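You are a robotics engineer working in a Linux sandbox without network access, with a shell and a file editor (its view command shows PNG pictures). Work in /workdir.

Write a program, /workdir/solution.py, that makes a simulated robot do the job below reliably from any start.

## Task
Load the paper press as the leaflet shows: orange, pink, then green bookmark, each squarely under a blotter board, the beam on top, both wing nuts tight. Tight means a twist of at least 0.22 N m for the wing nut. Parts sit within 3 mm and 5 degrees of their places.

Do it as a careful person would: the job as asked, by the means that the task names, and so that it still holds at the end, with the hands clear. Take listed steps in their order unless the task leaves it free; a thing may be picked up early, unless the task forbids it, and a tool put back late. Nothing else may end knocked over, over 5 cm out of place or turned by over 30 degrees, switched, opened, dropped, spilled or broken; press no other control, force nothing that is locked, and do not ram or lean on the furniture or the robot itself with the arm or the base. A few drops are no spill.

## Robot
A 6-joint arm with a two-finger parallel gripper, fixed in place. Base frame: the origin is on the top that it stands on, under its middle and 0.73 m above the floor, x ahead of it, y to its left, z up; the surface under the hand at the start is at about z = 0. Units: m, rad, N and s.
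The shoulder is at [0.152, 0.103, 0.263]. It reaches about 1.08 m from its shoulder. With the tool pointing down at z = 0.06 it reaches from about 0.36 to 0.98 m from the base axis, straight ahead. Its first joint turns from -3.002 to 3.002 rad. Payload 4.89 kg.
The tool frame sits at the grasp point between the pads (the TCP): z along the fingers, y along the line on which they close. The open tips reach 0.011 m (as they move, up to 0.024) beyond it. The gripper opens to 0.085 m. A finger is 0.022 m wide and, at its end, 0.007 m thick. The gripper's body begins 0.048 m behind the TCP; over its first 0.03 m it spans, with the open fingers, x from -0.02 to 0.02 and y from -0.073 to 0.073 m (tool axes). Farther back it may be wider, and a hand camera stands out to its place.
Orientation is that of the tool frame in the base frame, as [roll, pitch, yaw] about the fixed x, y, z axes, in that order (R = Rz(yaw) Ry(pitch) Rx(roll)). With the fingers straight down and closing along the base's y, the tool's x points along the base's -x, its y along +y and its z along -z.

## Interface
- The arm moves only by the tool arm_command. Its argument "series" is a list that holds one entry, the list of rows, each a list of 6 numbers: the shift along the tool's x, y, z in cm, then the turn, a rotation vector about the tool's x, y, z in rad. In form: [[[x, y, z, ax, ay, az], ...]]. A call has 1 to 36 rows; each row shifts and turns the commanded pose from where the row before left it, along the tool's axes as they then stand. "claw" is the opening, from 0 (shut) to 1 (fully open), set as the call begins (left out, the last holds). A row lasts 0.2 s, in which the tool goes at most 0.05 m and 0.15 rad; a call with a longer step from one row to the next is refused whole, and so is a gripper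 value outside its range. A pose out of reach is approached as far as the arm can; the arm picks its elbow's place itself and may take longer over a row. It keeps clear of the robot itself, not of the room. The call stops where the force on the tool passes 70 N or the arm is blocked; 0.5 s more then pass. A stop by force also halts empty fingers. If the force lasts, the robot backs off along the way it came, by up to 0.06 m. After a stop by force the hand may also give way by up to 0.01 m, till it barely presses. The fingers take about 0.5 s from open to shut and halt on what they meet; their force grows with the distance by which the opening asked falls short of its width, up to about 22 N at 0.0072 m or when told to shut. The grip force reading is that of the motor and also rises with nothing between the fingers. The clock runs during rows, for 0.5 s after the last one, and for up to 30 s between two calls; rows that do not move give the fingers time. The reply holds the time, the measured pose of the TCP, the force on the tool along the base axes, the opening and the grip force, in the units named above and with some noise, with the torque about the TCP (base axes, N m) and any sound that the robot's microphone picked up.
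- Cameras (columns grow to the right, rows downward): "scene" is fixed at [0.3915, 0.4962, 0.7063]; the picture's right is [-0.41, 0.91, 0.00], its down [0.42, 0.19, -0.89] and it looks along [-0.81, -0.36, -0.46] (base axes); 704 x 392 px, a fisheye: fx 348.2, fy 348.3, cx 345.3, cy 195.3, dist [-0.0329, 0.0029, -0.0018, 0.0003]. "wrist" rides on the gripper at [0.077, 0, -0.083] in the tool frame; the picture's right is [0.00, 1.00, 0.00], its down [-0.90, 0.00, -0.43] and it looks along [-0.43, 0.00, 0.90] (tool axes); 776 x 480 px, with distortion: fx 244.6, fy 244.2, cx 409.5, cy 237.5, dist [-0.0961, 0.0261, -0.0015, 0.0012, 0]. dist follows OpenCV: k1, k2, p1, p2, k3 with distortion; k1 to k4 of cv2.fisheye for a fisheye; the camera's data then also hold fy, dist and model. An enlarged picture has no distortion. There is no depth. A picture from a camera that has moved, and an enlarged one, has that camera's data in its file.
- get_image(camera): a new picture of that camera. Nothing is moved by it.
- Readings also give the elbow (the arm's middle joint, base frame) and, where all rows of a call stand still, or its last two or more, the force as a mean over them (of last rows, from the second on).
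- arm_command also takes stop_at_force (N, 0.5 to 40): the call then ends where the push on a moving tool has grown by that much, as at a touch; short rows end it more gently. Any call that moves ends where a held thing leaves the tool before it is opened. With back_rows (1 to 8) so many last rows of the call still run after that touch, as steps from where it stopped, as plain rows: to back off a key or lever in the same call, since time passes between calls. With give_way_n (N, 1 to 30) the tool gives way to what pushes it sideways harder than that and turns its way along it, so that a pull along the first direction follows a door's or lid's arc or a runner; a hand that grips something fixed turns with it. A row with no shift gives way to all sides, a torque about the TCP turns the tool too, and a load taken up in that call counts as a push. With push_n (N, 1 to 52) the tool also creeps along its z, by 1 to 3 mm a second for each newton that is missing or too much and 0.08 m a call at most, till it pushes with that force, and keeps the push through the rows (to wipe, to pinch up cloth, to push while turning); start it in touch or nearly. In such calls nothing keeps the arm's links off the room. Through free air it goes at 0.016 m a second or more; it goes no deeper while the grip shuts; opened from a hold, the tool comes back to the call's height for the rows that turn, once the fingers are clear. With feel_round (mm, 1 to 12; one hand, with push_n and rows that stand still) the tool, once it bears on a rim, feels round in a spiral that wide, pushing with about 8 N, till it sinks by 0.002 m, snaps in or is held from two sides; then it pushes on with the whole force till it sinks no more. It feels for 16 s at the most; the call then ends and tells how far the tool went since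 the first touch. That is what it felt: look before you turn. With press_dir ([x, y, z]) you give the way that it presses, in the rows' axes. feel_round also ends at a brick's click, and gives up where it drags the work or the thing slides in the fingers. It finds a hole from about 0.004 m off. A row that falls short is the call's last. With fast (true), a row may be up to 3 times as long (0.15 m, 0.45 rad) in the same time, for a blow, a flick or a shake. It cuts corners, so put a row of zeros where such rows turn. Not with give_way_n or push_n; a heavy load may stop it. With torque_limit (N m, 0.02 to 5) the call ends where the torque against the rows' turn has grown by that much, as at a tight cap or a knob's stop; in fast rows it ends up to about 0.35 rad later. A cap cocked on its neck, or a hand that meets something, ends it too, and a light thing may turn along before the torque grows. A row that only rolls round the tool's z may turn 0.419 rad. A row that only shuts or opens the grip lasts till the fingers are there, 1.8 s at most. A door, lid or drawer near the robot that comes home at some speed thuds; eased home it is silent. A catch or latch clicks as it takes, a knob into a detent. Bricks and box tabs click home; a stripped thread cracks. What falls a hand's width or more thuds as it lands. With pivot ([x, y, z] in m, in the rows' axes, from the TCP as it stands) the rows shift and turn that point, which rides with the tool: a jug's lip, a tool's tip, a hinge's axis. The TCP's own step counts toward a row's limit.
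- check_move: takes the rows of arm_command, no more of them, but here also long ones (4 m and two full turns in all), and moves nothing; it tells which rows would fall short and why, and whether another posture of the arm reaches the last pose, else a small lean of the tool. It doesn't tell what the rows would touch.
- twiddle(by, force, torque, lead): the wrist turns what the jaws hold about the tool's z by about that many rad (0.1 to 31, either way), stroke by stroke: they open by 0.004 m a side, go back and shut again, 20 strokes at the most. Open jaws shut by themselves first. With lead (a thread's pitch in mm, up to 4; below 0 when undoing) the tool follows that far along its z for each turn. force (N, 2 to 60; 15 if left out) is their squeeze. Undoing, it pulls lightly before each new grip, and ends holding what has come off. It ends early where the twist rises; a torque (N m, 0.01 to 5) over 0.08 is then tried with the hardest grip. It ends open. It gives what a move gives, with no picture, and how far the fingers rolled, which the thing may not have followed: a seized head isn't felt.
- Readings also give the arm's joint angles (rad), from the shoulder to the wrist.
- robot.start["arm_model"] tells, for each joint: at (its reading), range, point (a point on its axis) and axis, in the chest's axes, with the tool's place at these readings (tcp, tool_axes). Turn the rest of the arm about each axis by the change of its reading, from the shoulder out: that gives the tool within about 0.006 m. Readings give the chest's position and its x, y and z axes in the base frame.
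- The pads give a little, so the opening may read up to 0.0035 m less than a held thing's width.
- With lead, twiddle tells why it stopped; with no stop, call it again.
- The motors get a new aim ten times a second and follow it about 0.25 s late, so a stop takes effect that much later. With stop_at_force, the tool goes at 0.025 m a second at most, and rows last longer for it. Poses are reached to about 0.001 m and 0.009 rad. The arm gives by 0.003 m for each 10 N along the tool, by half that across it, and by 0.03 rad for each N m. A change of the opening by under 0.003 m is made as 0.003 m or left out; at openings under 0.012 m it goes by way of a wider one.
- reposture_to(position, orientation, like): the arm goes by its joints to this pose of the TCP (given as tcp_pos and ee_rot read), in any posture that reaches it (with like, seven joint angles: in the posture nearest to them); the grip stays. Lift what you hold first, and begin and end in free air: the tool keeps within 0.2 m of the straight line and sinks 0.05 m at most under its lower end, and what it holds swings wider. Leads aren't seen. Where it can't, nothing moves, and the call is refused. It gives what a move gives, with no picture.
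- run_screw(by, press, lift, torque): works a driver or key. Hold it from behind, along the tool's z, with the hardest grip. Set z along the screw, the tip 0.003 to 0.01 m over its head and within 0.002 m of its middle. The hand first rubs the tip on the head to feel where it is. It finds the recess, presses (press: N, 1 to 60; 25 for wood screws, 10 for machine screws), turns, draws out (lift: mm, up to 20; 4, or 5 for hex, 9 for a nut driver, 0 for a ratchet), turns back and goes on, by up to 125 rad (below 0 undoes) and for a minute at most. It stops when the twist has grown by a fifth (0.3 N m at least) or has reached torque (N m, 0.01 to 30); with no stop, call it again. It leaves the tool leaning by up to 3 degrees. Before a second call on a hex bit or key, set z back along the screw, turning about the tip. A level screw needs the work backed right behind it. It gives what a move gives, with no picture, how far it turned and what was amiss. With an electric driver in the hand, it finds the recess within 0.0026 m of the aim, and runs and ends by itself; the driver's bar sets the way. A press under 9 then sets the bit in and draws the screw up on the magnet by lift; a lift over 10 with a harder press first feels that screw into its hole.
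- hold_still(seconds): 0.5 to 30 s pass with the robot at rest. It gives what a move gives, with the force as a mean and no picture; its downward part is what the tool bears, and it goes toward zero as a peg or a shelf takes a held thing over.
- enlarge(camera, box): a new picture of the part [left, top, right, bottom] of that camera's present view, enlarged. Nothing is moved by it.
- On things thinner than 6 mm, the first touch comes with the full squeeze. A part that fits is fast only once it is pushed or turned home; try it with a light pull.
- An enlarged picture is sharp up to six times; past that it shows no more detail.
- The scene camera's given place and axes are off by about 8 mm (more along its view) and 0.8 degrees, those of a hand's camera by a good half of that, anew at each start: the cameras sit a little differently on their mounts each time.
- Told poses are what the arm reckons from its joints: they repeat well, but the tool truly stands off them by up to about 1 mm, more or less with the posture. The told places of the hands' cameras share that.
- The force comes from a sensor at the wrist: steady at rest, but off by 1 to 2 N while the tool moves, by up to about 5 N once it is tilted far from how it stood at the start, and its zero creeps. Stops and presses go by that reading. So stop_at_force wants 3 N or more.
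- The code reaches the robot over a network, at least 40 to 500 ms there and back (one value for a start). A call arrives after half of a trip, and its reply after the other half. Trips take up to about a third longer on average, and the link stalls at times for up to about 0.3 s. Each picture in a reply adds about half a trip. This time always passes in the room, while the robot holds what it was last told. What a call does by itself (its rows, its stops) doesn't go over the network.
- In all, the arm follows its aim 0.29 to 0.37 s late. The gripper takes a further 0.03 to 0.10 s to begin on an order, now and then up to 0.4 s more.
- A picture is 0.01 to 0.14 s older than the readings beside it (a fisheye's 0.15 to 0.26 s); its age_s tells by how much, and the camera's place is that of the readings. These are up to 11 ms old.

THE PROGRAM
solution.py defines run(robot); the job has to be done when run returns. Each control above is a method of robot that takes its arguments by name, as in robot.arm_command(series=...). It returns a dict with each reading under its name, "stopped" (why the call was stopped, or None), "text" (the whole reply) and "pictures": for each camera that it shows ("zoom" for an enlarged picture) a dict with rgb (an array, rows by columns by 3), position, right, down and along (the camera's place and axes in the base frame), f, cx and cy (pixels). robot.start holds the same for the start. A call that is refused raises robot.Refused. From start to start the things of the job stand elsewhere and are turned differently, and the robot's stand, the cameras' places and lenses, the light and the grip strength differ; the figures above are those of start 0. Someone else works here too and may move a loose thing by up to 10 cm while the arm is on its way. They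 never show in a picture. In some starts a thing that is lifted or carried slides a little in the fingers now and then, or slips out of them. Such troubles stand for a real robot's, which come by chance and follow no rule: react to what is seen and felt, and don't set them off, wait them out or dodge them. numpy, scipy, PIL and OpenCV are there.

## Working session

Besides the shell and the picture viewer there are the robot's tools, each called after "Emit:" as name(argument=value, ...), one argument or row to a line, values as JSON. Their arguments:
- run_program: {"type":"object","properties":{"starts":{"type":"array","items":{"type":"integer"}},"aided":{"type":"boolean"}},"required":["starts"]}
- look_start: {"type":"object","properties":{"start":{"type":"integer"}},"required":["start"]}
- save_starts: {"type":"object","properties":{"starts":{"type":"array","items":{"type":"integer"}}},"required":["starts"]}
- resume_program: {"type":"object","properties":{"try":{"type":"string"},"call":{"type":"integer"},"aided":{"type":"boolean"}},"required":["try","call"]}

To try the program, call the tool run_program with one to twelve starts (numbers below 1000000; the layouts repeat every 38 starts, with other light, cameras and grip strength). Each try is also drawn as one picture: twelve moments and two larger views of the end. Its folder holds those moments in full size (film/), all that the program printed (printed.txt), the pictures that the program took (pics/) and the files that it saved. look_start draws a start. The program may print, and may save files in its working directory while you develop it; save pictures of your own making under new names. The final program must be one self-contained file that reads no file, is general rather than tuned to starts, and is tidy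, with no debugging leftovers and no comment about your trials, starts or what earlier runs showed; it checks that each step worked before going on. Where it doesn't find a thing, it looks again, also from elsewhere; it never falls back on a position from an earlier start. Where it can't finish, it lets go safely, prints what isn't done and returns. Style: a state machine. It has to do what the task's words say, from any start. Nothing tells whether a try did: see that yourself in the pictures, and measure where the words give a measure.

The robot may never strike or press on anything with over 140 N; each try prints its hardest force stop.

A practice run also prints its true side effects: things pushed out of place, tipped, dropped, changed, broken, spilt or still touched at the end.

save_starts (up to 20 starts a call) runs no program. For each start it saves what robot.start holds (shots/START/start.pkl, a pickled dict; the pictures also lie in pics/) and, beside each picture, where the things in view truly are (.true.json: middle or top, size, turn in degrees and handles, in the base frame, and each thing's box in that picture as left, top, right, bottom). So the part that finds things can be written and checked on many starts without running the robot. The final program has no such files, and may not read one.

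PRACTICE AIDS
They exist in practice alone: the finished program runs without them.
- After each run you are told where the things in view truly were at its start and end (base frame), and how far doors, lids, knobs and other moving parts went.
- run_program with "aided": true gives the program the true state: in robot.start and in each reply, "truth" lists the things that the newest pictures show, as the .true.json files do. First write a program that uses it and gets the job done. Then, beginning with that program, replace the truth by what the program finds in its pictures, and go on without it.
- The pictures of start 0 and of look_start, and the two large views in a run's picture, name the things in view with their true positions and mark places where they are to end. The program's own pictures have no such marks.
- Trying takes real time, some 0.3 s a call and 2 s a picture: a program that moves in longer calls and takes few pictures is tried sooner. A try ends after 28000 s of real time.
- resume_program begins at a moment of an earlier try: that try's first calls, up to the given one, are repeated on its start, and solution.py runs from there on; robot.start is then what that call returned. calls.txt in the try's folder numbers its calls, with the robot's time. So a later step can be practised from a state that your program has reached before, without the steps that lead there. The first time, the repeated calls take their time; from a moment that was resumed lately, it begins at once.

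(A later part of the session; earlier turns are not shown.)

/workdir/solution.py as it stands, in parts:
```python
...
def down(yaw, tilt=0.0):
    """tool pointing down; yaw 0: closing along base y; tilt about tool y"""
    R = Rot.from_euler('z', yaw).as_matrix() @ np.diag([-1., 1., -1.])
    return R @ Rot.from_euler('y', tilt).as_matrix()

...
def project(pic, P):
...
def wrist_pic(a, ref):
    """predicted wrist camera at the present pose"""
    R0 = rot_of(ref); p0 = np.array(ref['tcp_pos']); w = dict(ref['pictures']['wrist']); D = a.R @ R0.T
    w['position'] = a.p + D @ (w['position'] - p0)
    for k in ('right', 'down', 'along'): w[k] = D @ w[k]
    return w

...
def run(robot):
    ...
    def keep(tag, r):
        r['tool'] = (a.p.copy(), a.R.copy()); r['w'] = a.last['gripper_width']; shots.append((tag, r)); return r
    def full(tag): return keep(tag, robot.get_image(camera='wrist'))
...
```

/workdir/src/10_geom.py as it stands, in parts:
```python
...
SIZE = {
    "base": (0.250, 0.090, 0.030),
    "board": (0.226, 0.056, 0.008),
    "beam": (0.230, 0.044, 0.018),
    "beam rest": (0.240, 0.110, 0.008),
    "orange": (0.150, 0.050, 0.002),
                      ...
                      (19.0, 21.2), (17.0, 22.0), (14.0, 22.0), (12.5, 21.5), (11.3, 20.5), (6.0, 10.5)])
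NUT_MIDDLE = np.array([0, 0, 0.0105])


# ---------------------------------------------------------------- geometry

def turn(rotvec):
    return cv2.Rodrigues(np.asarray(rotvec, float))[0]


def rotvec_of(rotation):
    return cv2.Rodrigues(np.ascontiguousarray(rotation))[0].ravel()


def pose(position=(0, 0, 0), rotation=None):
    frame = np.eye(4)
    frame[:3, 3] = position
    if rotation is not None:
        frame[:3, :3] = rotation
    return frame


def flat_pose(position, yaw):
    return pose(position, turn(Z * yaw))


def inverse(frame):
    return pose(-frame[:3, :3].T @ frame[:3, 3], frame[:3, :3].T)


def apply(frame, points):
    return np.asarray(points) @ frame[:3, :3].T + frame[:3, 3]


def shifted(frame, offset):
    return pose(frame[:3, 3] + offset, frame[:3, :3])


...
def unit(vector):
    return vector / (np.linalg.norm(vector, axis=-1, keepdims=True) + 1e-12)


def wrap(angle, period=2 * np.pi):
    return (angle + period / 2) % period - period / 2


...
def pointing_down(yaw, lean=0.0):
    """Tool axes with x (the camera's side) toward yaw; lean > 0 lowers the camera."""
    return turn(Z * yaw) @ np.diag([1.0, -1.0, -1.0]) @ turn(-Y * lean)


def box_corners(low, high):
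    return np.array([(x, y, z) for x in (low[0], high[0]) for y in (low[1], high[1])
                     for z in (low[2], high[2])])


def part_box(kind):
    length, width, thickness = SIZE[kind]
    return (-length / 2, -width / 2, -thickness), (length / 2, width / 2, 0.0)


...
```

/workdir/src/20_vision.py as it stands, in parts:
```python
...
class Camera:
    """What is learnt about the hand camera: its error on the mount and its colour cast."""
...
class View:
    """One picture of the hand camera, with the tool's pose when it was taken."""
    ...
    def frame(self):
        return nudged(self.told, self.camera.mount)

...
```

View /workdir/pics/m.png

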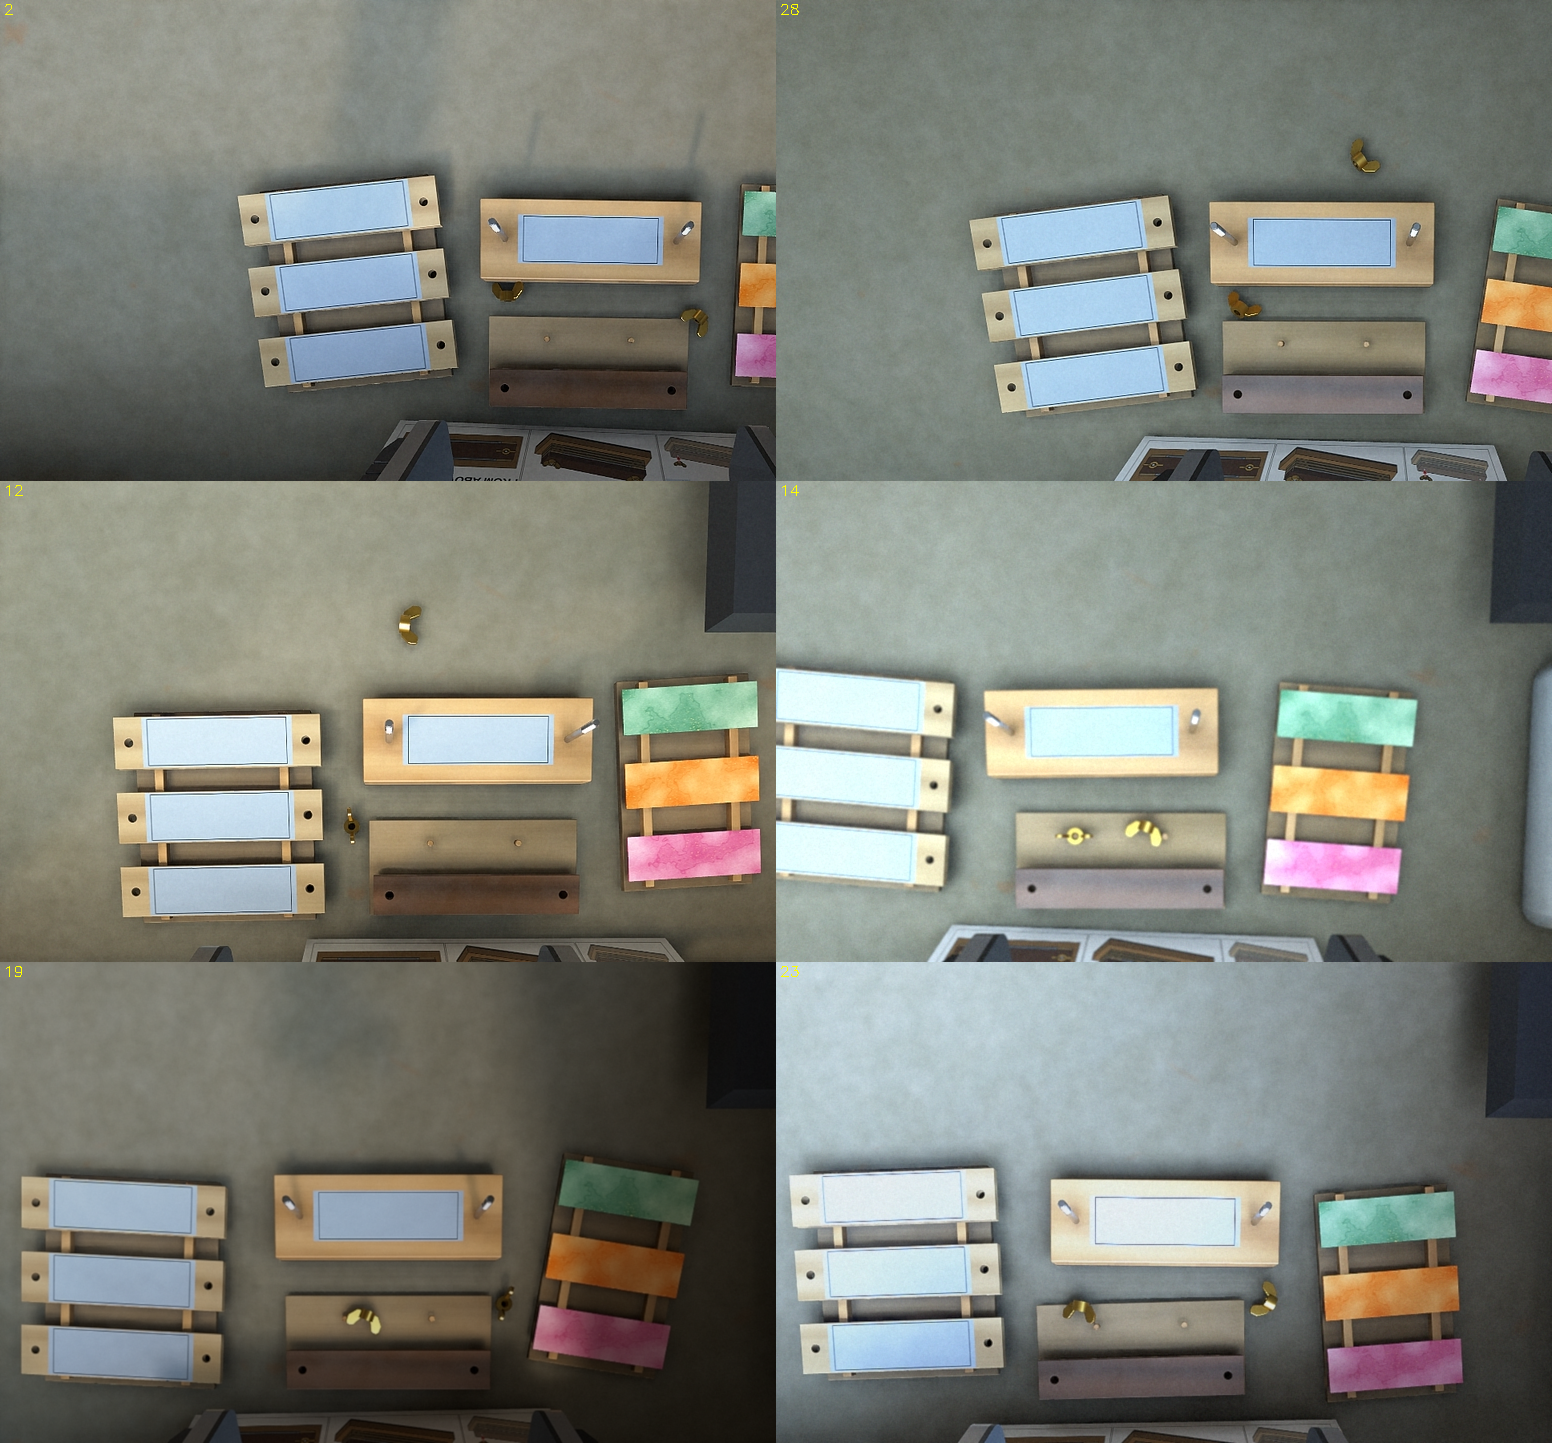

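```bash
cd /workdir && cat > src/40_arm.py <<'E'


# ---------------------------------------------------------------- the arm

class Setback(Exception):
    """A step did not work out; the state machine decides what follows."""


def heading_and_swing(frame):
    """Splits a tool pose into the heading of its x and its lean away from straight down."""
    heading = np.arctan2(frame[1, 0] + frame[0, 1], frame[0, 0] - frame[1, 1])
    return heading, rotvec_of(pointing_down(heading).T @ frame[:3, :3])


class Arm:
    """Moves the tool, works the gripper and takes pictures with the hand camera."""

    def __init__(self, robot):
        self.robot, self.camera = robot, Camera()
        self.note(robot.start)
        self.asked = self.opening
        model = robot.start["arm_model"]
        self.post = np.array(model["point"][0][:2])
        self.side_offset = np.dot(model["axis"][1], np.subtract(model["tcp"], model["point"][0]))
        self.roll_zero = 0.0
        self.roll_zero = self.roll - self.roll_at(self.tool)
        self.first_view = self.view_of(robot.start)

    def note(self, reply):
        roll, pitch, yaw = reply["ee_rot"]
        self.tool = pose(reply["tcp_pos"], turn(Z * yaw) @ turn(Y * pitch) @ turn(X * roll))
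        self.opening, self.squeeze = reply["gripper_width"], reply["grip_force"]
        self.force, self.torque = np.array(reply["ft_force"]), np.array(reply["wrist_torque"])
        self.roll, self.stopped, self.text = reply["joint angles"][-1], reply["stopped"], reply["text"]

    def roll_at(self, frame):
        """About where the last joint stands with the tool at this pose."""
        wrist = apply(frame, (0, 0, -WRIST_BACK))[:2] - self.post
        bearing = np.arctan2(wrist[1], wrist[0]) - np.arcsin(min(self.side_offset / np.linalg.norm(wrist), 1))
        return wrap(bearing - heading_and_swing(frame)[0] + self.roll_zero)

    def rows(self, start, target, step=0.045):
        """Rows along a straight line; the tool turns the way round that its last joint allows."""
        (heading, swing), (last_heading, last_swing) = heading_and_swing(start), heading_and_swing(target)
        unrolled = self.roll_at(start) - self.roll_at(target)
        spin = unrolled + wrap(last_heading - heading - unrolled)
        shift = target[:3, 3] - start[:3, 3]
        count = int(np.ceil(max(np.linalg.norm(shift) / step,
                                (abs(spin) + np.linalg.norm(last_swing - swing)) / 0.14, 1)))
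        frames = [pose(start[:3, 3] + t * shift,
                       pointing_down(heading + t * spin) @ turn(swing + t * (last_swing - swing)))
                  for t in np.linspace(0, 1, count + 1)]
        steps = [inverse(a) @ b for a, b in zip(frames, frames[1:])]
        return [[*(100 * s[:3, 3]), *rotvec_of(s[:3, :3])] for s in steps]

    def command(self, rows, opening=None, **options):
        """Runs rows; tells whether they ran to their end."""
        if opening is not None:
            self.asked = float(np.clip(opening, 0, FULL_OPENING))
            options["claw"] = self.asked / FULL_OPENING
        rows = np.round(rows, 6).tolist()
        for first in range(0, len(rows), 36):
            self.note(self.robot.arm_command(series=[rows[first:first + 36]], **options))
            if self.stopped:
                return False
        return True

    def go(self, *targets, step=0.045, **options):
        rows = [row for a, b in zip((self.tool, *targets), targets) for row in self.rows(a, b, step)]
        return self.command(rows + [STILL], **options)

    def grip(self, opening):
        self.command([STILL] * 3, opening)

    def view_of(self, reply):
        pictures = reply["pictures"]
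        return View(pictures.get("zoom") or pictures["wrist"], self.camera, self.tool, self.opening)

    def look(self):
        return self.view_of(self.robot.get_image(camera="wrist"))

    def zoom(self, points):
        """An enlarged picture that holds these points."""
        then = self.first_view
        pixels = then.project(apply(then.tool @ inverse(self.tool), points))
        limit = np.array(then.rgb.shape[1::-1]) - 1
        low, high = np.clip(pixels.min(0) - 4, 0, limit - 80), np.clip(pixels.max(0) + 4, 80, limit)
        spare = np.maximum(80 - (high - low), 0) / 2
        box = np.concatenate([np.maximum(low - spare, 0), np.minimum(high + spare, limit)])
        return self.view_of(self.robot.enlarge(camera="wrist", box=[int(v) for v in box]))
E
python - <<'E'
import re
p='/workdir/src/10_geom.py'
s=open(p).read()
s=s.replace('''NUT_MIDDLE = np.array([0, 0, 0.0105])
''','''NUT_MIDDLE = np.array([0, 0, 0.0105])

FULL_OPENING = 0.085
WRIST_BACK = 0.242              # from the TCP back to the wrist's middle
STILL = [0.0] * 6
''')
open(p,'w').write(s)
E
cat > build.py <<'E'
"""build.py [extra.py] : solution.py = src/*.py (+ a test driver)"""
import sys,glob
s=''.join(open(f).read() for f in sorted(glob.glob('/workdir/src/*.py')))
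for f in sys.argv[1:]: s+='\n\n'+open(f).read()
open('/workdir/solution.py','w').write(s)
compile(s,'solution.py','exec')
print(len(s.splitlines()),'lines')
E
cat > dev/x_reach.py <<'E'
def run(robot):
    a=Arm(robot)
    print(a.side_offset,a.roll_zero,a.roll)
    a.go(pose([*a.tool[:2,3],0.38],a.tool[:3,:3]),pose([.3,-.45,.3],pointing_down(np.pi/2)),pose([.3,-.45,.15],pointing_down(np.pi/2)))
    print(a.text,a.roll_at(a.tool))
    for p in ((.212,-.166),(.208,-.191),(.216,-.212),(.22,-.227),(.216,-.261),(.29,-.173)):
        for lean in (0,-.2,-.4):
            hi=pose([*p,.13],pointing_down(np.pi/2,lean)); lo=shifted(hi,-.095*Z)
            r1=inverse(a.tool)@hi; r2=inverse(hi)@lo
            rows=[[*(100*s[:3,3]),*rotvec_of(s[:3,:3])] for s in (r1,r2)]
            r=robot.check_move(series=[np.round(rows,5).tolist()])
            print(p,lean,{k:v for k,v in r.items() if k!='pictures'})
    print(pointing_down(np.pi/2,.4))
E
python build.py dev/x_reach.py
```

```text
712 lines
```

Emit:
run_program(
  starts=[11],
  aided=true,
)

```text
start 11: the program ran to its end; ended at 8 s after 19 calls; force stops 0; side effects: none; picture: runs/009_start11/film.png
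truly, at the start (base frame, m): press base middle [0.256, -0.44, 0.046], turned -89.0 degrees; orange bookmark middle [0.294, -0.173, 0.017], turned -95.0 degrees; blotter board middle [0.219, -0.728, 0.02], turned -86.0 degrees; pink bookmark middle [0.376, -0.181, 0.017], turned -95.0 degrees; blotter board middle [0.301, -0.722, 0.02], turned -86.0 degrees; green bookmark middle [0.212, -0.166, 0.017], turned -95.0 degrees; blotter board middle [0.383, -0.716, 0.02], turned -86.0 degrees; press beam middle [0.419, -0.428, 0.017], turned -87.0 degrees; wing nut middle [0.135, -0.447, 0.009], turned 53.0 degrees; wing nut middle [0.07, -0.492, 0.009], turned -33.0 degrees; beam rest middle [0.389, -0.429, 0.008], turned -87.0 degrees; bookmark rest middle [0.294, -0.173, 0.008], turned -95.0 degrees
truly, at the end (base frame, m): press base middle [0.256, -0.44, 0.046], turned -89.0 degrees; orange bookmark middle [0.294, -0.173, 0.017], turned -95.0 degrees; blotter board middle [0.219, -0.728, 0.02], turned -86.0 degrees; pink bookmark middle [0.376, -0.181, 0.017], turned -95.0 degrees; blotter board middle [0.301, -0.722, 0.02], turned -86.0 degrees; green bookmark middle [0.212, -0.166, 0.017], turned -95.0 degrees; blotter board middle [0.383, -0.716, 0.02], turned -86.0 degrees; press beam middle [0.419, -0.428, 0.017], turned -87.0 degrees; wing nut middle [0.135, -0.447, 0.009], turned 53.0 degrees; wing nut middle [0.07, -0.492, 0.009], turned -33.0 degrees; beam rest middle [0.389, -0.429, 0.008], turned -87.0 degrees; press leaflet middle [0.562, -0.434, 0.133], turned -90.0 degrees; blotter rest middle [0.301, -0.722, 0.008], turned -86.0 degrees; bookmark rest middle [0.294, -0.173, 0.008], turned -95.0 degrees
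8], 'size': [0.2, 0.24, 0.016], 'yaw': -86.0, 'tilt': 0, 'foot_top_z': [0.0, 0.016]}, {'name': 'bookmark rest', 'centre': [0.294, -0.173, 0.008], 'size': [0.15, 0.24, 0.016], 'yaw': -95.0, 'tilt': 0, 'foot_top_z': [0.0, 0.016]}]}
(0.29, -0.173) -0.4 {'stopped': None, 'text': 'every row is in reach', 'every row is in reach': '', 'truth': [{'name': 'press base', 'centre': [0.256, -0.44, 0.046], 'size': [0.25, 0.09, 0.092], 'yaw': -89.0, 'tilt': 0, 'foot_top_z': [0.0, 0.092]}, {'name': 'orange bookmark', 'centre': [0.294, -0.173, 0.017], 'size': [0.15, 0.05, 0.002], 'yaw': -95.0, 'tilt': 0, 'foot_top_z': [0.016, 0.018]}, {'name': 'blotter board', 'centre': [0.219, -0.728, 0.02], 'size': [0.226, 0.056, 0.008], 'yaw': -86.0, 'tilt': 0, 'foot_top_z': [0.016, 0.024]}, {'name': 'pink bookmark', 'centre': [0.376, -0.181, 0.017], 'size': [0.15, 0.05, 0.002], 'yaw': -95.0, 'tilt': 0, 'foot_top_z': [0.016, 0.018]}, {'name': 'blotter board', 'centre': [0.301, -0.722, 0.02], 'size': [0.226, 0.056, 0.008], 'yaw': -86.0, 'tilt': 0, 'foot_top_z': [0.016, 0.024]}, {'name': 'green bookmark', 'centre': [0.212, -0.166, 0.017], 'size': [0.15, 0.05, 0.002], 'yaw': -95.0, 'tilt': 0, 'foot_top_z': [0.016, 0.018]}, {'name': 'blotter board', 'centre': [0.383, -0.716, 0.02], 'size': [0.226, 0.056, 0.008], 'yaw': -86.0, 'tilt': 0, 'foot_top_z': [0.016, 0.024]}, {'name': 'press beam', 'centre': [0.419, -0.428, 0.017], 'size': [0.23, 0.044, 0.018], 'yaw': -87.0, 'tilt': 0, 'foot_top_z': [0.008, 0.026]}, {'name': 'wing nut', 'centre': [0.135, -0.447, 0.009], 'size': [0.041, 0.018, 0.022], 'yaw': 53.0, 'tilt': 90, 'foot_top_z': [0.0, 0.018]}, {'name': 'wing nut', 'centre': [0.07, -0.492, 0.009], 'size': [0.041, 0.018, 0.022], 'yaw': -33.0, 'tilt': 90, 'foot_top_z': [0.0, 0.018]}, {'name': 'beam rest', 'centre':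 [0.389, -0.429, 0.008], 'size': [0.24, 0.11, 0.016], 'yaw': -87.0, 'tilt': 0, 'foot_top_z': [0.0, 0.016]}, {'name': 'press leaflet', 'centre': [0.562, -0.434, 0.133], 'size': [0.42, 0.193, 0.265], 'yaw': -90.0, 'tilt': 0, 'foot_top_z': [0.0, 0.265]}, {'name': 'blotter rest', 'centre': [0.301, -0.722, 0.008], 'size': [0.2, 0.24, 0.016], 'yaw': -86.0, 'tilt': 0, 'foot_top_z': [0.0, 0.016]}, {'name': 'bookmark rest', 'centre': [0.294, -0.173, 0.008], 'size': [0.15, 0.24, 0.016], 'yaw': -95.0, 'tilt': 0, 'foot_top_z': [0.0, 0.016]}]}
[[ 5.63987199e-17  1.00000000e+00 -2.38449963e-17]
 [ 9.21060994e-01 -6.12323400e-17 -3.89418342e-01]
 [-3.89418342e-01  0.00000000e+00 -9.21060994e-01]]
```

```bash
cd /workdir && sed -e "s/, 'truth'.*//" runs/009_start11/printed.txt | cut -c1-520
```

```text
0.13386674 -3.1420837901859455 -1.623
time_s: 4.4
tcp_pos: [0.2999, -0.4496, 0.1495]
ee_rot: [3.14, 0.004, 1.574]
ft_force: [-0.1, 0.4, 0.7]
wrist_torque: [-0.03, -0.03, 0.02]
gripper_width: 0.0853
grip_force: 0.0
joint angles: [-1.347, 0.279, 0.0, 2.089, 2.372, 1.569, 0.22]
elbow: [0.093, -0.1121, 0.6721]
joints allow a turn about the tool's z of: [2.793, -3.142]
chest position: [0.0001, 0.0, 0.263]
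chest axes: [[1.0, 0.0, 0.0], [0.0, 1.0, 0.0], [0.0, 0.0, 1.0]] 0.22031301535015402
(0.212, -0.166) 0 {'stopped': None, 'text': "would fall short: row 1, 2 (row 1: the arm would meet the robot's body; short by 0.02 m and 0.0 rad; no clear posture reaches the last pose from here; it does with the tool turned by [0.0, 0.524, 0.0] rad about the base axes)", 'would fall short': "row 1, 2 (row 1: the arm would meet the robot's body; short by 0.02 m and 0.0 rad; no clear posture reaches the last pose from here; it does with the tool turned by [0.0, 0.524, 0.0] rad about the base axes)"
(0.212, -0.166) -0.2 {'stopped': None, 'text': "would fall short: row 2 (row 2: the arm would meet the robot's body; short by 0.052 m and 0.0 rad; no clear posture reaches the last pose from here; it does with the tool turned by [0.0, 0.506, 0.105] rad about the base axes)", 'would fall short': "row 2 (row 2: the arm would meet the robot's body; short by 0.052 m and 0.0 rad; no clear posture reaches the last pose from here; it does with the tool turned by [0.0, 0.506, 0.105] rad about the base axes)"
(0.212, -0.166) -0.4 {'stopped': None, 'text': "would fall short: row 2 (row 2: the arm would meet the robot's body; short by 0.042 m and 0.0 rad; no clear posture reaches the last pose from here; it does with the tool turned by [0.0, 0.489, 0.209] rad about the base axes)", 'would fall short': "row 2 (row 2: the arm would meet the robot's body; short by 0.042 m and 0.0 rad; no clear posture reaches the last pose from here; it does with the tool turned by [0.0, 0.489, 0.209] rad about the base axes)"
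(0.208, -0.191) 0 {'stopped': None, 'text': "would fall short: row 2 (row 2: the arm would meet the robot's body; short by 0.095 m and 0.0 rad; no clear posture reaches the last pose from here; it does with the tool turned by [0.0, 0.524, 0.0] rad about the base axes)", 'would fall short': "row 2 (row 2: the arm would meet the robot's body; short by 0.095 m and 0.0 rad; no clear posture reaches the last pose from here; it does with the tool turned by [0.0, 0.524, 0.0] rad about the base axes)"
(0.208, -0.191) -0.2 {'stopped': None, 'text': "would fall short: row 2 (row 2: the arm would meet the robot's body; short by 0.042 m and 0.0 rad; no clear posture reaches the last pose from here; it does with the tool turned by [0.0, 0.506, 0.105] rad about the base axes)", 'would fall short': "row 2 (row 2: the arm would meet the robot's body; short by 0.042 m and 0.0 rad; no clear posture reaches the last pose from here; it does with the tool turned by [0.0, 0.506, 0.105] rad about the base axes)"
(0.208, -0.191) -0.4 {'stopped': None, 'text': "would fall short: row 2 (row 2: the arm would meet the robot's body; short by 0.045 m and 0.0 rad; no clear posture reaches the last pose from here; it does with the tool turned by [0.0, 0.489, 0.209] rad about the base axes)", 'would fall short': "row 2 (row 2: the arm would meet the robot's body; short by 0.045 m and 0.0 rad; no clear posture reaches the last pose from here; it does with the tool turned by [0.0, 0.489, 0.209] rad about the base axes)"
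(0.216, -0.212) 0 {'stopped': None, 'text': "would fall short: row 2 (row 2: the arm would meet the robot's body; short by 0.064 m and 0.0 rad; no clear posture reaches the last pose from here; it does with the tool turned by [0.0, 0.262, 0.0] rad about the base axes)", 'would fall short': "row 2 (row 2: the arm would meet the robot's body; short by 0.064 m and 0.0 rad; no clear posture reaches the last pose from here; it does with the tool turned by [0.0, 0.262, 0.0] rad about the base axes)"
(0.216, -0.212) -0.2 {'stopped': None, 'text': "would fall short: row 2 (row 2: the arm would meet the robot's body; short by 0.034 m and 0.0 rad; no clear posture reaches the last pose from here; it does with the tool turned by [0.0, 0.262, 0.052] rad about the base axes)", 'would fall short': "row 2 (row 2: the arm would meet the robot's body; short by 0.034 m and 0.0 rad; no clear posture reaches the last pose from here; it does with the tool turned by [0.0, 0.262, 0.052] rad about the base axes)"
(0.216, -0.212) -0.4 {'stopped': None, 'text': "would fall short: row 2 (row 2: the arm would meet the robot's body; short by 0.031 m and 0.0 rad; no clear posture reaches the last pose from here; it does with the tool turned by [0.0, 0.244, 0.105] rad about the base axes)", 'would fall short': "row 2 (row 2: the arm would meet the robot's body; short by 0.031 m and 0.0 rad; no clear posture reaches the last pose from here; it does with the tool turned by [0.0, 0.244, 0.105] rad about the base axes)"
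(0.22, -0.227) 0 {'stopped': None, 'text': "would fall short: row 2 (row 2: the arm would meet the robot's body; short by 0.031 m and 0.0 rad; no clear posture reaches the last pose from here; it does with the tool turned by [0.0, 0.262, 0.0] rad about the base axes)", 'would fall short': "row 2 (row 2: the arm would meet the robot's body; short by 0.031 m and 0.0 rad; no clear posture reaches the last pose from here; it does with the tool turned by [0.0, 0.262, 0.0] rad about the base axes)"
(0.22, -0.227) -0.2 {'stopped': None, 'text': 'every row is in reach', 'every row is in reach': ''
(0.22, -0.227) -0.4 {'stopped': None, 'text': 'every row is in reach', 'every row is in reach': ''
(0.216, -0.261) 0 {'stopped': None, 'text': 'every row is in reach', 'every row is in reach': ''
(0.216, -0.261) -0.2 {'stopped': None, 'text': 'every row is in reach', 'every row is in reach': ''
(0.216, -0.261) -0.4 {'stopped': None, 'text': 'every row is in reach', 'every row is in reach': ''
(0.29, -0.173) 0 {'stopped': None, 'text': 'every row is in reach', 'every row is in reach': ''
(0.29, -0.173) -0.2 {'stopped': None, 'text': 'every row is in reach', 'every row is in reach': ''
(0.29, -0.173) -0.4 {'stopped': None, 'text': 'every row is in reach', 'every row is in reach': ''
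[[ 5.63987199e-17  1.00000000e+00 -2.38449963e-17]
 [ 9.21060994e-01 -6.12323400e-17 -3.89418342e-01]
 [-3.89418342e-01  0.00000000e+00 -9.21060994e-01]]
```

View /workdir/runs/009_start11/film.png

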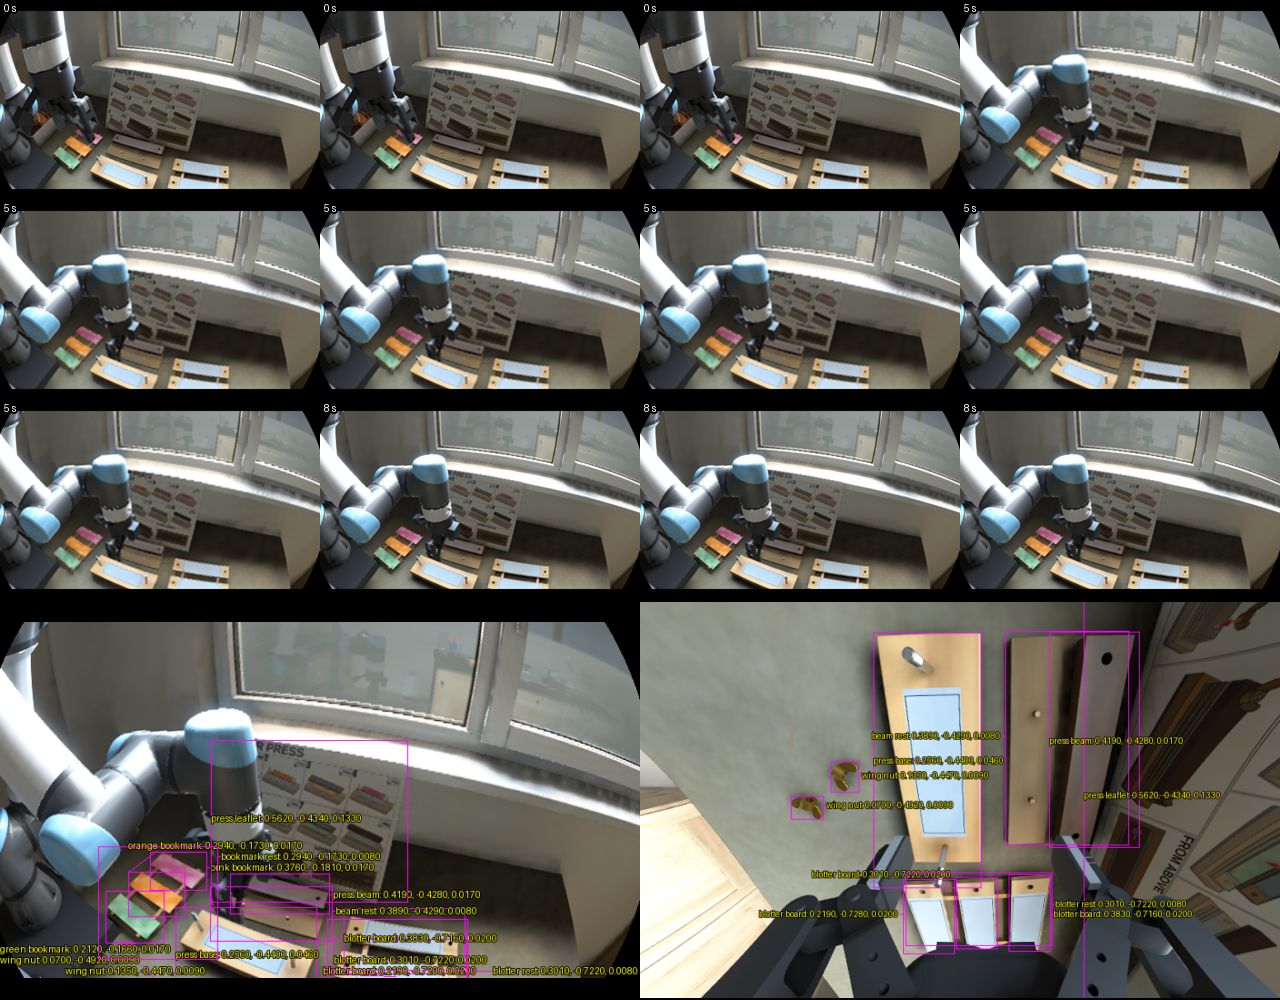

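```bash
cd /workdir && cat > dev/x_reach.py <<'E'
def run(robot):
    a=Arm(robot)
    a.go(pose([*a.tool[:2,3],0.38],a.tool[:3,:3]),pose([.3,-.45,.3],pointing_down(np.pi/2)))
    for head in (np.pi/2,-np.pi/2):
      a.go(pose([.3,-.35,.15],pointing_down(head)))
      print('head',head,a.roll,a.roll_at(a.tool),a.stopped)
      for p,yw in (((.212,-.166),-5),((.208,-.191),4),((.216,-.212),-7)):
        for off in (0,.025,.05):
          out=[]
          for lean in (0,.1,.2,.3,.45):
            h=head+np.radians(yw)
            q=np.array([*p,.035])-off*turn(Z*(np.pi/2+np.radians(yw)))@X
            lo=pose(q,pointing_down(h,-lean*np.sign(head))); hi=shifted(lo,.095*Z)
            r1=inverse(a.tool)@hi; r2=inverse(hi)@lo
            rows=[[*(100*s[:3,3]),*rotvec_of(s[:3,:3])] for s in (r1,r2)]
            t=robot.check_move(series=[np.round(rows,5).tolist()])['text']
            out.append('ok' if t.startswith('every') else t.split('short: row ')[1].split(' (')[0]+':'+t.split(': ')[2][:18]+t.split('short by')[1][:6])
          print(p,off,out)
    a.go(pose([.25,-.3,.3],pointing_down(np.pi/2)));robot.get_image(camera='wrist')
E
python build.py dev/x_reach.py
```

```text
718 lines
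```

Emit:
run_program(
  starts=[11],
)

```text
start 11: the program ran to its end; ended at 37 s after 95 calls; force stops 0; side effects: none; picture: runs/010_start11/film.png
truly, at the start (base frame, m): press base middle [0.256, -0.44, 0.046], turned -89.0 degrees; orange bookmark middle [0.294, -0.173, 0.017], turned -95.0 degrees; blotter board middle [0.219, -0.728, 0.02], turned -86.0 degrees; pink bookmark middle [0.376, -0.181, 0.017], turned -95.0 degrees; blotter board middle [0.301, -0.722, 0.02], turned -86.0 degrees; green bookmark middle [0.212, -0.166, 0.017], turned -95.0 degrees; blotter board middle [0.383, -0.716, 0.02], turned -86.0 degrees; press beam middle [0.419, -0.428, 0.017], turned -87.0 degrees; wing nut middle [0.135, -0.447, 0.009], turned 53.0 degrees; wing nut middle [0.07, -0.492, 0.009], turned -33.0 degrees; beam rest middle [0.389, -0.429, 0.008], turned -87.0 degrees; bookmark rest middle [0.294, -0.173, 0.008], turned -95.0 degrees
truly, at the end (base frame, m): press base middle [0.256, -0.44, 0.046], turned -89.0 degrees; orange bookmark middle [0.294, -0.173, 0.017], turned -95.0 degrees; blotter board middle [0.219, -0.728, 0.02], turned -86.0 degrees; pink bookmark middle [0.376, -0.181, 0.017], turned -95.0 degrees; blotter board middle [0.301, -0.722, 0.02], turned -86.0 degrees; green bookmark middle [0.212, -0.166, 0.017], turned -95.0 degrees; blotter board middle [0.383, -0.716, 0.02], turned -86.0 degrees; press beam middle [0.419, -0.428, 0.017], turned -87.0 degrees; wing nut middle [0.135, -0.447, 0.009], turned 53.0 degrees; wing nut middle [0.07, -0.492, 0.009], turned -33.0 degrees; bookmark rest middle [0.294, -0.173, 0.008], turned -95.0 degrees; beam rest middle [0.389, -0.429, 0.008], turned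 -87.0 degrees; press leaflet middle [0.562, -0.434, 0.133], turned -90.0 degrees
d meet 0.058', '2:the arm would meet 0.043', '2:the arm would meet 0.045']
(0.212, -0.166) 0.025 ['2:the arm would meet 0.095', '2:the arm would meet 0.065', '2:the arm would meet 0.043', '2:the arm would meet 0.045', '2:the arm would meet 0.049']
(0.212, -0.166) 0.05 ['2:the arm would meet 0.071', '2:the arm would meet 0.067', '2:the arm would meet 0.067', '2:the arm would meet 0.067', '2:the arm would meet 0.068']
(0.208, -0.191) 0 ['1, 2:the arm would meet 0.004', '2:the arm would meet 0.065', '2:the arm would meet 0.065', '2:the arm would meet 0.065', '2:the arm would meet 0.065']
(0.208, -0.191) 0.025 ['2:the arm would meet 0.068', '2:the arm would meet 0.034', '2:the arm would meet 0.031', 'ok', 'ok']
(0.208, -0.191) 0.05 ['ok', 'ok', 'ok', 'ok', 'ok']
(0.216, -0.212) 0 ['2:the arm would meet 0.067', '2:the arm would meet 0.037', '2:the arm would meet 0.037', '2:the arm would meet 0.039', '2:the arm would meet 0.037']
(0.216, -0.212) 0.025 ['2:the arm would meet 0.031', 'ok', 'ok', 'ok', 'ok']
(0.216, -0.212) 0.05 ['ok', 'ok', 'ok', 'ok', 'ok']
head -1.5707963267948966 -2.857 -2.857321145954264 None
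(0.212, -0.166) 0 ['1, 2:the arm would meet 0.022', '2:the arm would meet 0.092', '2:the arm would meet 0.061', '2:the arm would meet 0.043', '2:the arm would meet 0.046']
(0.212, -0.166) 0.025 ['1, 2:the arm would meet 0.006', '2:the arm would meet 0.068', '2:the arm would meet 0.045', '2:the arm would meet 0.048', '2:the arm would meet 0.051']
(0.212, -0.166) 0.05 ['2:the arm would meet 0.074', '2:the arm would meet 0.068', '2:the arm would meet 0.068', '2:the arm would meet 0.068', '2:the arm would meet 0.068']
(0.208, -0.191) 0 ['1, 2:joint 6 at its end 0.032', '1, 2:joint 6 at its end 0.035', '1, 2:joint 6 at its end 0.036', '1, 2:joint 6 at its end 0.042', '1, 2:joint 6 at its end 0.047']
(0.208, -0.191) 0.025 ['1, 2:joint 6 at its end 0.031', '1, 2:joint 6 at its end 0.032', '1, 2:joint 6 at its end 0.036', '1, 2:joint 6 at its end 0.039', '1, 2:joint 6 at its end 0.042']
(0.208, -0.191) 0.05 ['1, 2:joint 6 at its end 0.029', '1, 2:joint 6 at its end 0.032', '1, 2:joint 6 at its end 0.033', '1, 2:joint 6 at its end 0.036', '1, 2:joint 6 at its end 0.037']
(0.216, -0.212) 0 ['2:the arm would meet 0.071', '2:the arm would meet 0.039', '2:the arm would meet 0.039', '2:the arm would meet 0.039', '2:the arm would meet 0.039']
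(0.216, -0.212) 0.025 ['2:the arm would meet 0.031', 'ok', 'ok', 'ok', 'ok']
(0.216, -0.212) 0.05 ['ok', 'ok', 'ok', 'ok', 'ok']
```

```bash
cd /workdir && cat > dev/x_reach.py <<'E'
def run(robot):
    import pickle
    a=Arm(robot)
    a.go(pose([*a.tool[:2,3],0.38],a.tool[:3,:3]),pose([.3,-.45,.3],pointing_down(np.pi/2)))
    a.go(pose([.25,-.3,.3],pointing_down(np.pi/2)));v=a.look();pickle.dump((v.rgb,v.told,v.focal,v.centre,v.dist),open('v.pkl','wb'))
    def ok(p,h,lean):
        lo=pose(p,pointing_down(h,lean)); hi=shifted(lo,.06*Z)
        r1=inverse(a.tool)@hi; r2=inverse(hi)@lo
        rows=[[*(100*s[:3,3]),*rotvec_of(s[:3,:3])] for s in (r1,r2)]
        return robot.check_move(series=[np.round(rows,5).tolist()])['text'].startswith('every')
    for op in (.085,.060):
      a.go(pose([.3,-.35,.15],pointing_down(np.pi/2)),opening=op)
      for yw,lean in ((0,0),(-6,0),(6,0),(0,-.2)):
        out=[]
        for x in (.195,.21,.225,.24,.255):
            lo,hi=.1,.292
            for _ in range(6):
                m=(lo+hi)/2
                if ok([x,-m,.035],np.radians(90+yw),lean): hi=m
                else: lo=m
            out.append(int(hi*1000))
        print(op,yw,lean,out)
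E
python build.py dev/x_reach.py
```

```text
721 lines
```

Emit:
run_program(
  starts=[11],
  aided=true,
)

```text
start 11: the program ran to its end; ended at 62 s after 245 calls; force stops 0; side effects: none; picture: runs/011_start11/film.png
truly, at the start (base frame, m): press base middle [0.256, -0.44, 0.046], turned -89.0 degrees; orange bookmark middle [0.294, -0.173, 0.017], turned -95.0 degrees; blotter board middle [0.219, -0.728, 0.02], turned -86.0 degrees; pink bookmark middle [0.376, -0.181, 0.017], turned -95.0 degrees; blotter board middle [0.301, -0.722, 0.02], turned -86.0 degrees; green bookmark middle [0.212, -0.166, 0.017], turned -95.0 degrees; blotter board middle [0.383, -0.716, 0.02], turned -86.0 degrees; press beam middle [0.419, -0.428, 0.017], turned -87.0 degrees; wing nut middle [0.135, -0.447, 0.009], turned 53.0 degrees; wing nut middle [0.07, -0.492, 0.009], turned -33.0 degrees; beam rest middle [0.389, -0.429, 0.008], turned -87.0 degrees; bookmark rest middle [0.294, -0.173, 0.008], turned -95.0 degrees
truly, at the end (base frame, m): press base middle [0.256, -0.44, 0.046], turned -89.0 degrees; orange bookmark middle [0.294, -0.173, 0.017], turned -95.0 degrees; blotter board middle [0.219, -0.728, 0.02], turned -86.0 degrees; pink bookmark middle [0.376, -0.181, 0.017], turned -95.0 degrees; blotter board middle [0.301, -0.722, 0.02], turned -86.0 degrees; green bookmark middle [0.212, -0.166, 0.017], turned -95.0 degrees; blotter board middle [0.383, -0.716, 0.02], turned -86.0 degrees; press beam middle [0.419, -0.428, 0.017], turned -87.0 degrees; wing nut middle [0.135, -0.447, 0.009], turned 53.0 degrees; wing nut middle [0.07, -0.492, 0.009], turned -33.0 degrees; beam rest middle [0.389, -0.429, 0.008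], turned -87.0 degrees; bookmark rest middle [0.294, -0.173, 0.008], turned -95.0 degrees; press leaflet middle [0.562, -0.434, 0.133], turned -90.0 degrees; blotter rest middle [0.301, -0.722, 0.008], turned -86.0 degrees
0.085 0 0 [247, 241, 228, 217, 205]
0.085 -6 0 [247, 241, 228, 217, 205]
0.085 6 0 [247, 241, 228, 217, 205]
0.085 0 -0.2 [228, 222, 220, 163, 151]
0.06 0 0 [250, 241, 231, 220, 205]
0.06 -6 0 [250, 241, 231, 220, 205]
0.06 6 0 [250, 241, 231, 220, 205]
0.06 0 -0.2 [225, 225, 178, 166, 151]
```

```bash
cd /workdir && python - <<'E'
p='/workdir/src/40_arm.py'
s=open(p).read()
s=s.replace('''    def grip(self, opening):''','''    def reaches(self, *targets):
        """Whether the arm can go through these poses, asked without moving."""
        rows = [row for a, b in zip((self.tool, *targets), targets) for row in self.rows(a, b, 0.2, 0.4)]
        return "fall short" not in self.robot.check_move(series=[np.round(rows, 6).tolist()])["text"]

    def off(self, target):
        """How far the tool is from a pose; a turn counts by what it does 0.1 m away."""
        error = inverse(self.tool) @ target
        return np.linalg.norm(error[:3, 3]) + 0.1 * np.linalg.norm(rotvec_of(error[:3, :3]))

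    def move(self, *targets, tolerance=0.004, **options):
        """Goes through free air and corrects until the last pose is met."""
        for _ in range(4):
            if not self.go(*targets, **options):
                raise Setback(f"a move was stopped: {self.stopped}")
            targets = targets[-1:]
            if self.off(targets[0]) < tolerance:
                return
        if self.off(targets[0]) > 0.006:
            raise Setback("a pose was not reached")

    def travel(self, target, **options):
        """Goes up, across above the studs, and down to a pose."""
        height = max(CLEAR_HEIGHT, min(self.tool[2, 3], target[2, 3]))
        over = [shifted(frame, Z * max(height - frame[2, 3], 0)) for frame in (self.tool, target)]
        self.move(*over, target, **options)

    def feel(self, target, force=5.0, step=0.004):
        """Goes slowly toward a pose; tells whether something was touched on the way."""
        if not self.go(target, step=step, stop_at_force=force) and "left the tool" in self.stopped:
            raise Setback("the part left the fingers")
        return bool(self.stopped)

    def clear_of_self(self, frame):
        """The pose, moved outward if the wrist would come too near the robot's own post."""
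        wrist = apply(frame, (0, 0, -WRIST_BACK))[:2] - self.post
        return shifted(frame, np.append(unit(wrist), 0) * max(0.295 - np.linalg.norm(wrist), 0))

    def grip(self, opening):''')
s=s.replace('def rows(self, start, target, step=0.045):','def rows(self, start, target, step=0.045, turn_step=0.14):').replace('swing)) / 0.14, 1)))','swing)) / turn_step, 1)))')
open(p,'w').write(s)
p='/workdir/src/10_geom.py'
s=open(p).read()
s=s.replace('''STILL = [0.0] * 6
''','''CLEAR_HEIGHT = 0.15             # the TCP's height at which a held part passes over the studs
STILL = [0.0] * 6
''')
open(p,'w').write(s)
E
cat > dev/x_cal.py <<'E'
def run(robot):
    import pickle
    a=Arm(robot); shots=[]
    orig=a.view_of
    def view_of(reply):
        shots.append((tag,dict(reply,tool=(a.tool[:3,3].copy(),a.tool[:3,:3].copy()),w=a.opening))); return orig(reply)
    a.view_of=view_of
    a.move(pose([*a.tool[:2,3],0.38],a.tool[:3,:3]),pose([.4,-.53,.38],pointing_down(np.pi,-.4)))
    tag='top';a.look();T=shots[-1][1]['truth']
    for dy in (0,.28,-.28):
        tag='over';a.zoom(box_corners((-.02,-.53+dy-.2,0),(.47,-.53+dy+.2,0)))
    get=lambda n:[t for t in T if t['name']==n]
    def fr(t,z):
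        return flat_pose([*t['centre'][:2],z],wrap(np.radians(t['yaw'])-np.pi/2,np.pi)+np.pi/2)
    B=fr(get('press base')[0],.03)
    pts=apply(B,box_corners((-.13,-.05,0),(.13,.05,0)))
    pts=np.vstack([pts,apply(B,box_corners((-.105,-.01,.062),(.105,.01,.062)))])
    tag='cal'
    for x,y,z,spin,lean in ((0,.1,.14,0,0),(0,-.1,.14,0,0),(-.03,0,.14,np.pi/2,0),(0,0,.14,-np.pi/2,0),(0.02,0,.2,0,-.4),(-.01,0,.12,0,0)):
        a.travel(B@pose((x,y,z),pointing_down(spin,lean)));a.zoom(pts)
    for n,k in (('orange bookmark','orange'),('pink bookmark','pink'),('green bookmark','green'),('press beam','beam'),('blotter board','board')):
        t=get(n)[0];F=fr(t,t['foot_top_z'][1]);tag=k
        a.travel(a.clear_of_self(F@pose((-.015,0,.115),pointing_down(0))),opening=SIZE[k][1]+.016)
        a.zoom(apply(F,box_corners(*part_box(k))*(1.1,1.6,1)))
    for t in get('wing nut'):
        c=np.array(t['centre']);tag='nut'
        for dx,dy in ((0.04,-.06),(-.04,-.06),(0,.03)):
            a.travel(pose([c[0]+dx,c[1]+dy,.135],pointing_down(np.pi/2)),opening=.085);a.zoom(c+box_corners([-.028]*3,[.028]*3)*(1,1,.4))
    pickle.dump(shots,open('shots.pkl','wb'))
E
python build.py dev/x_cal.py
```

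```text
767 lines
```

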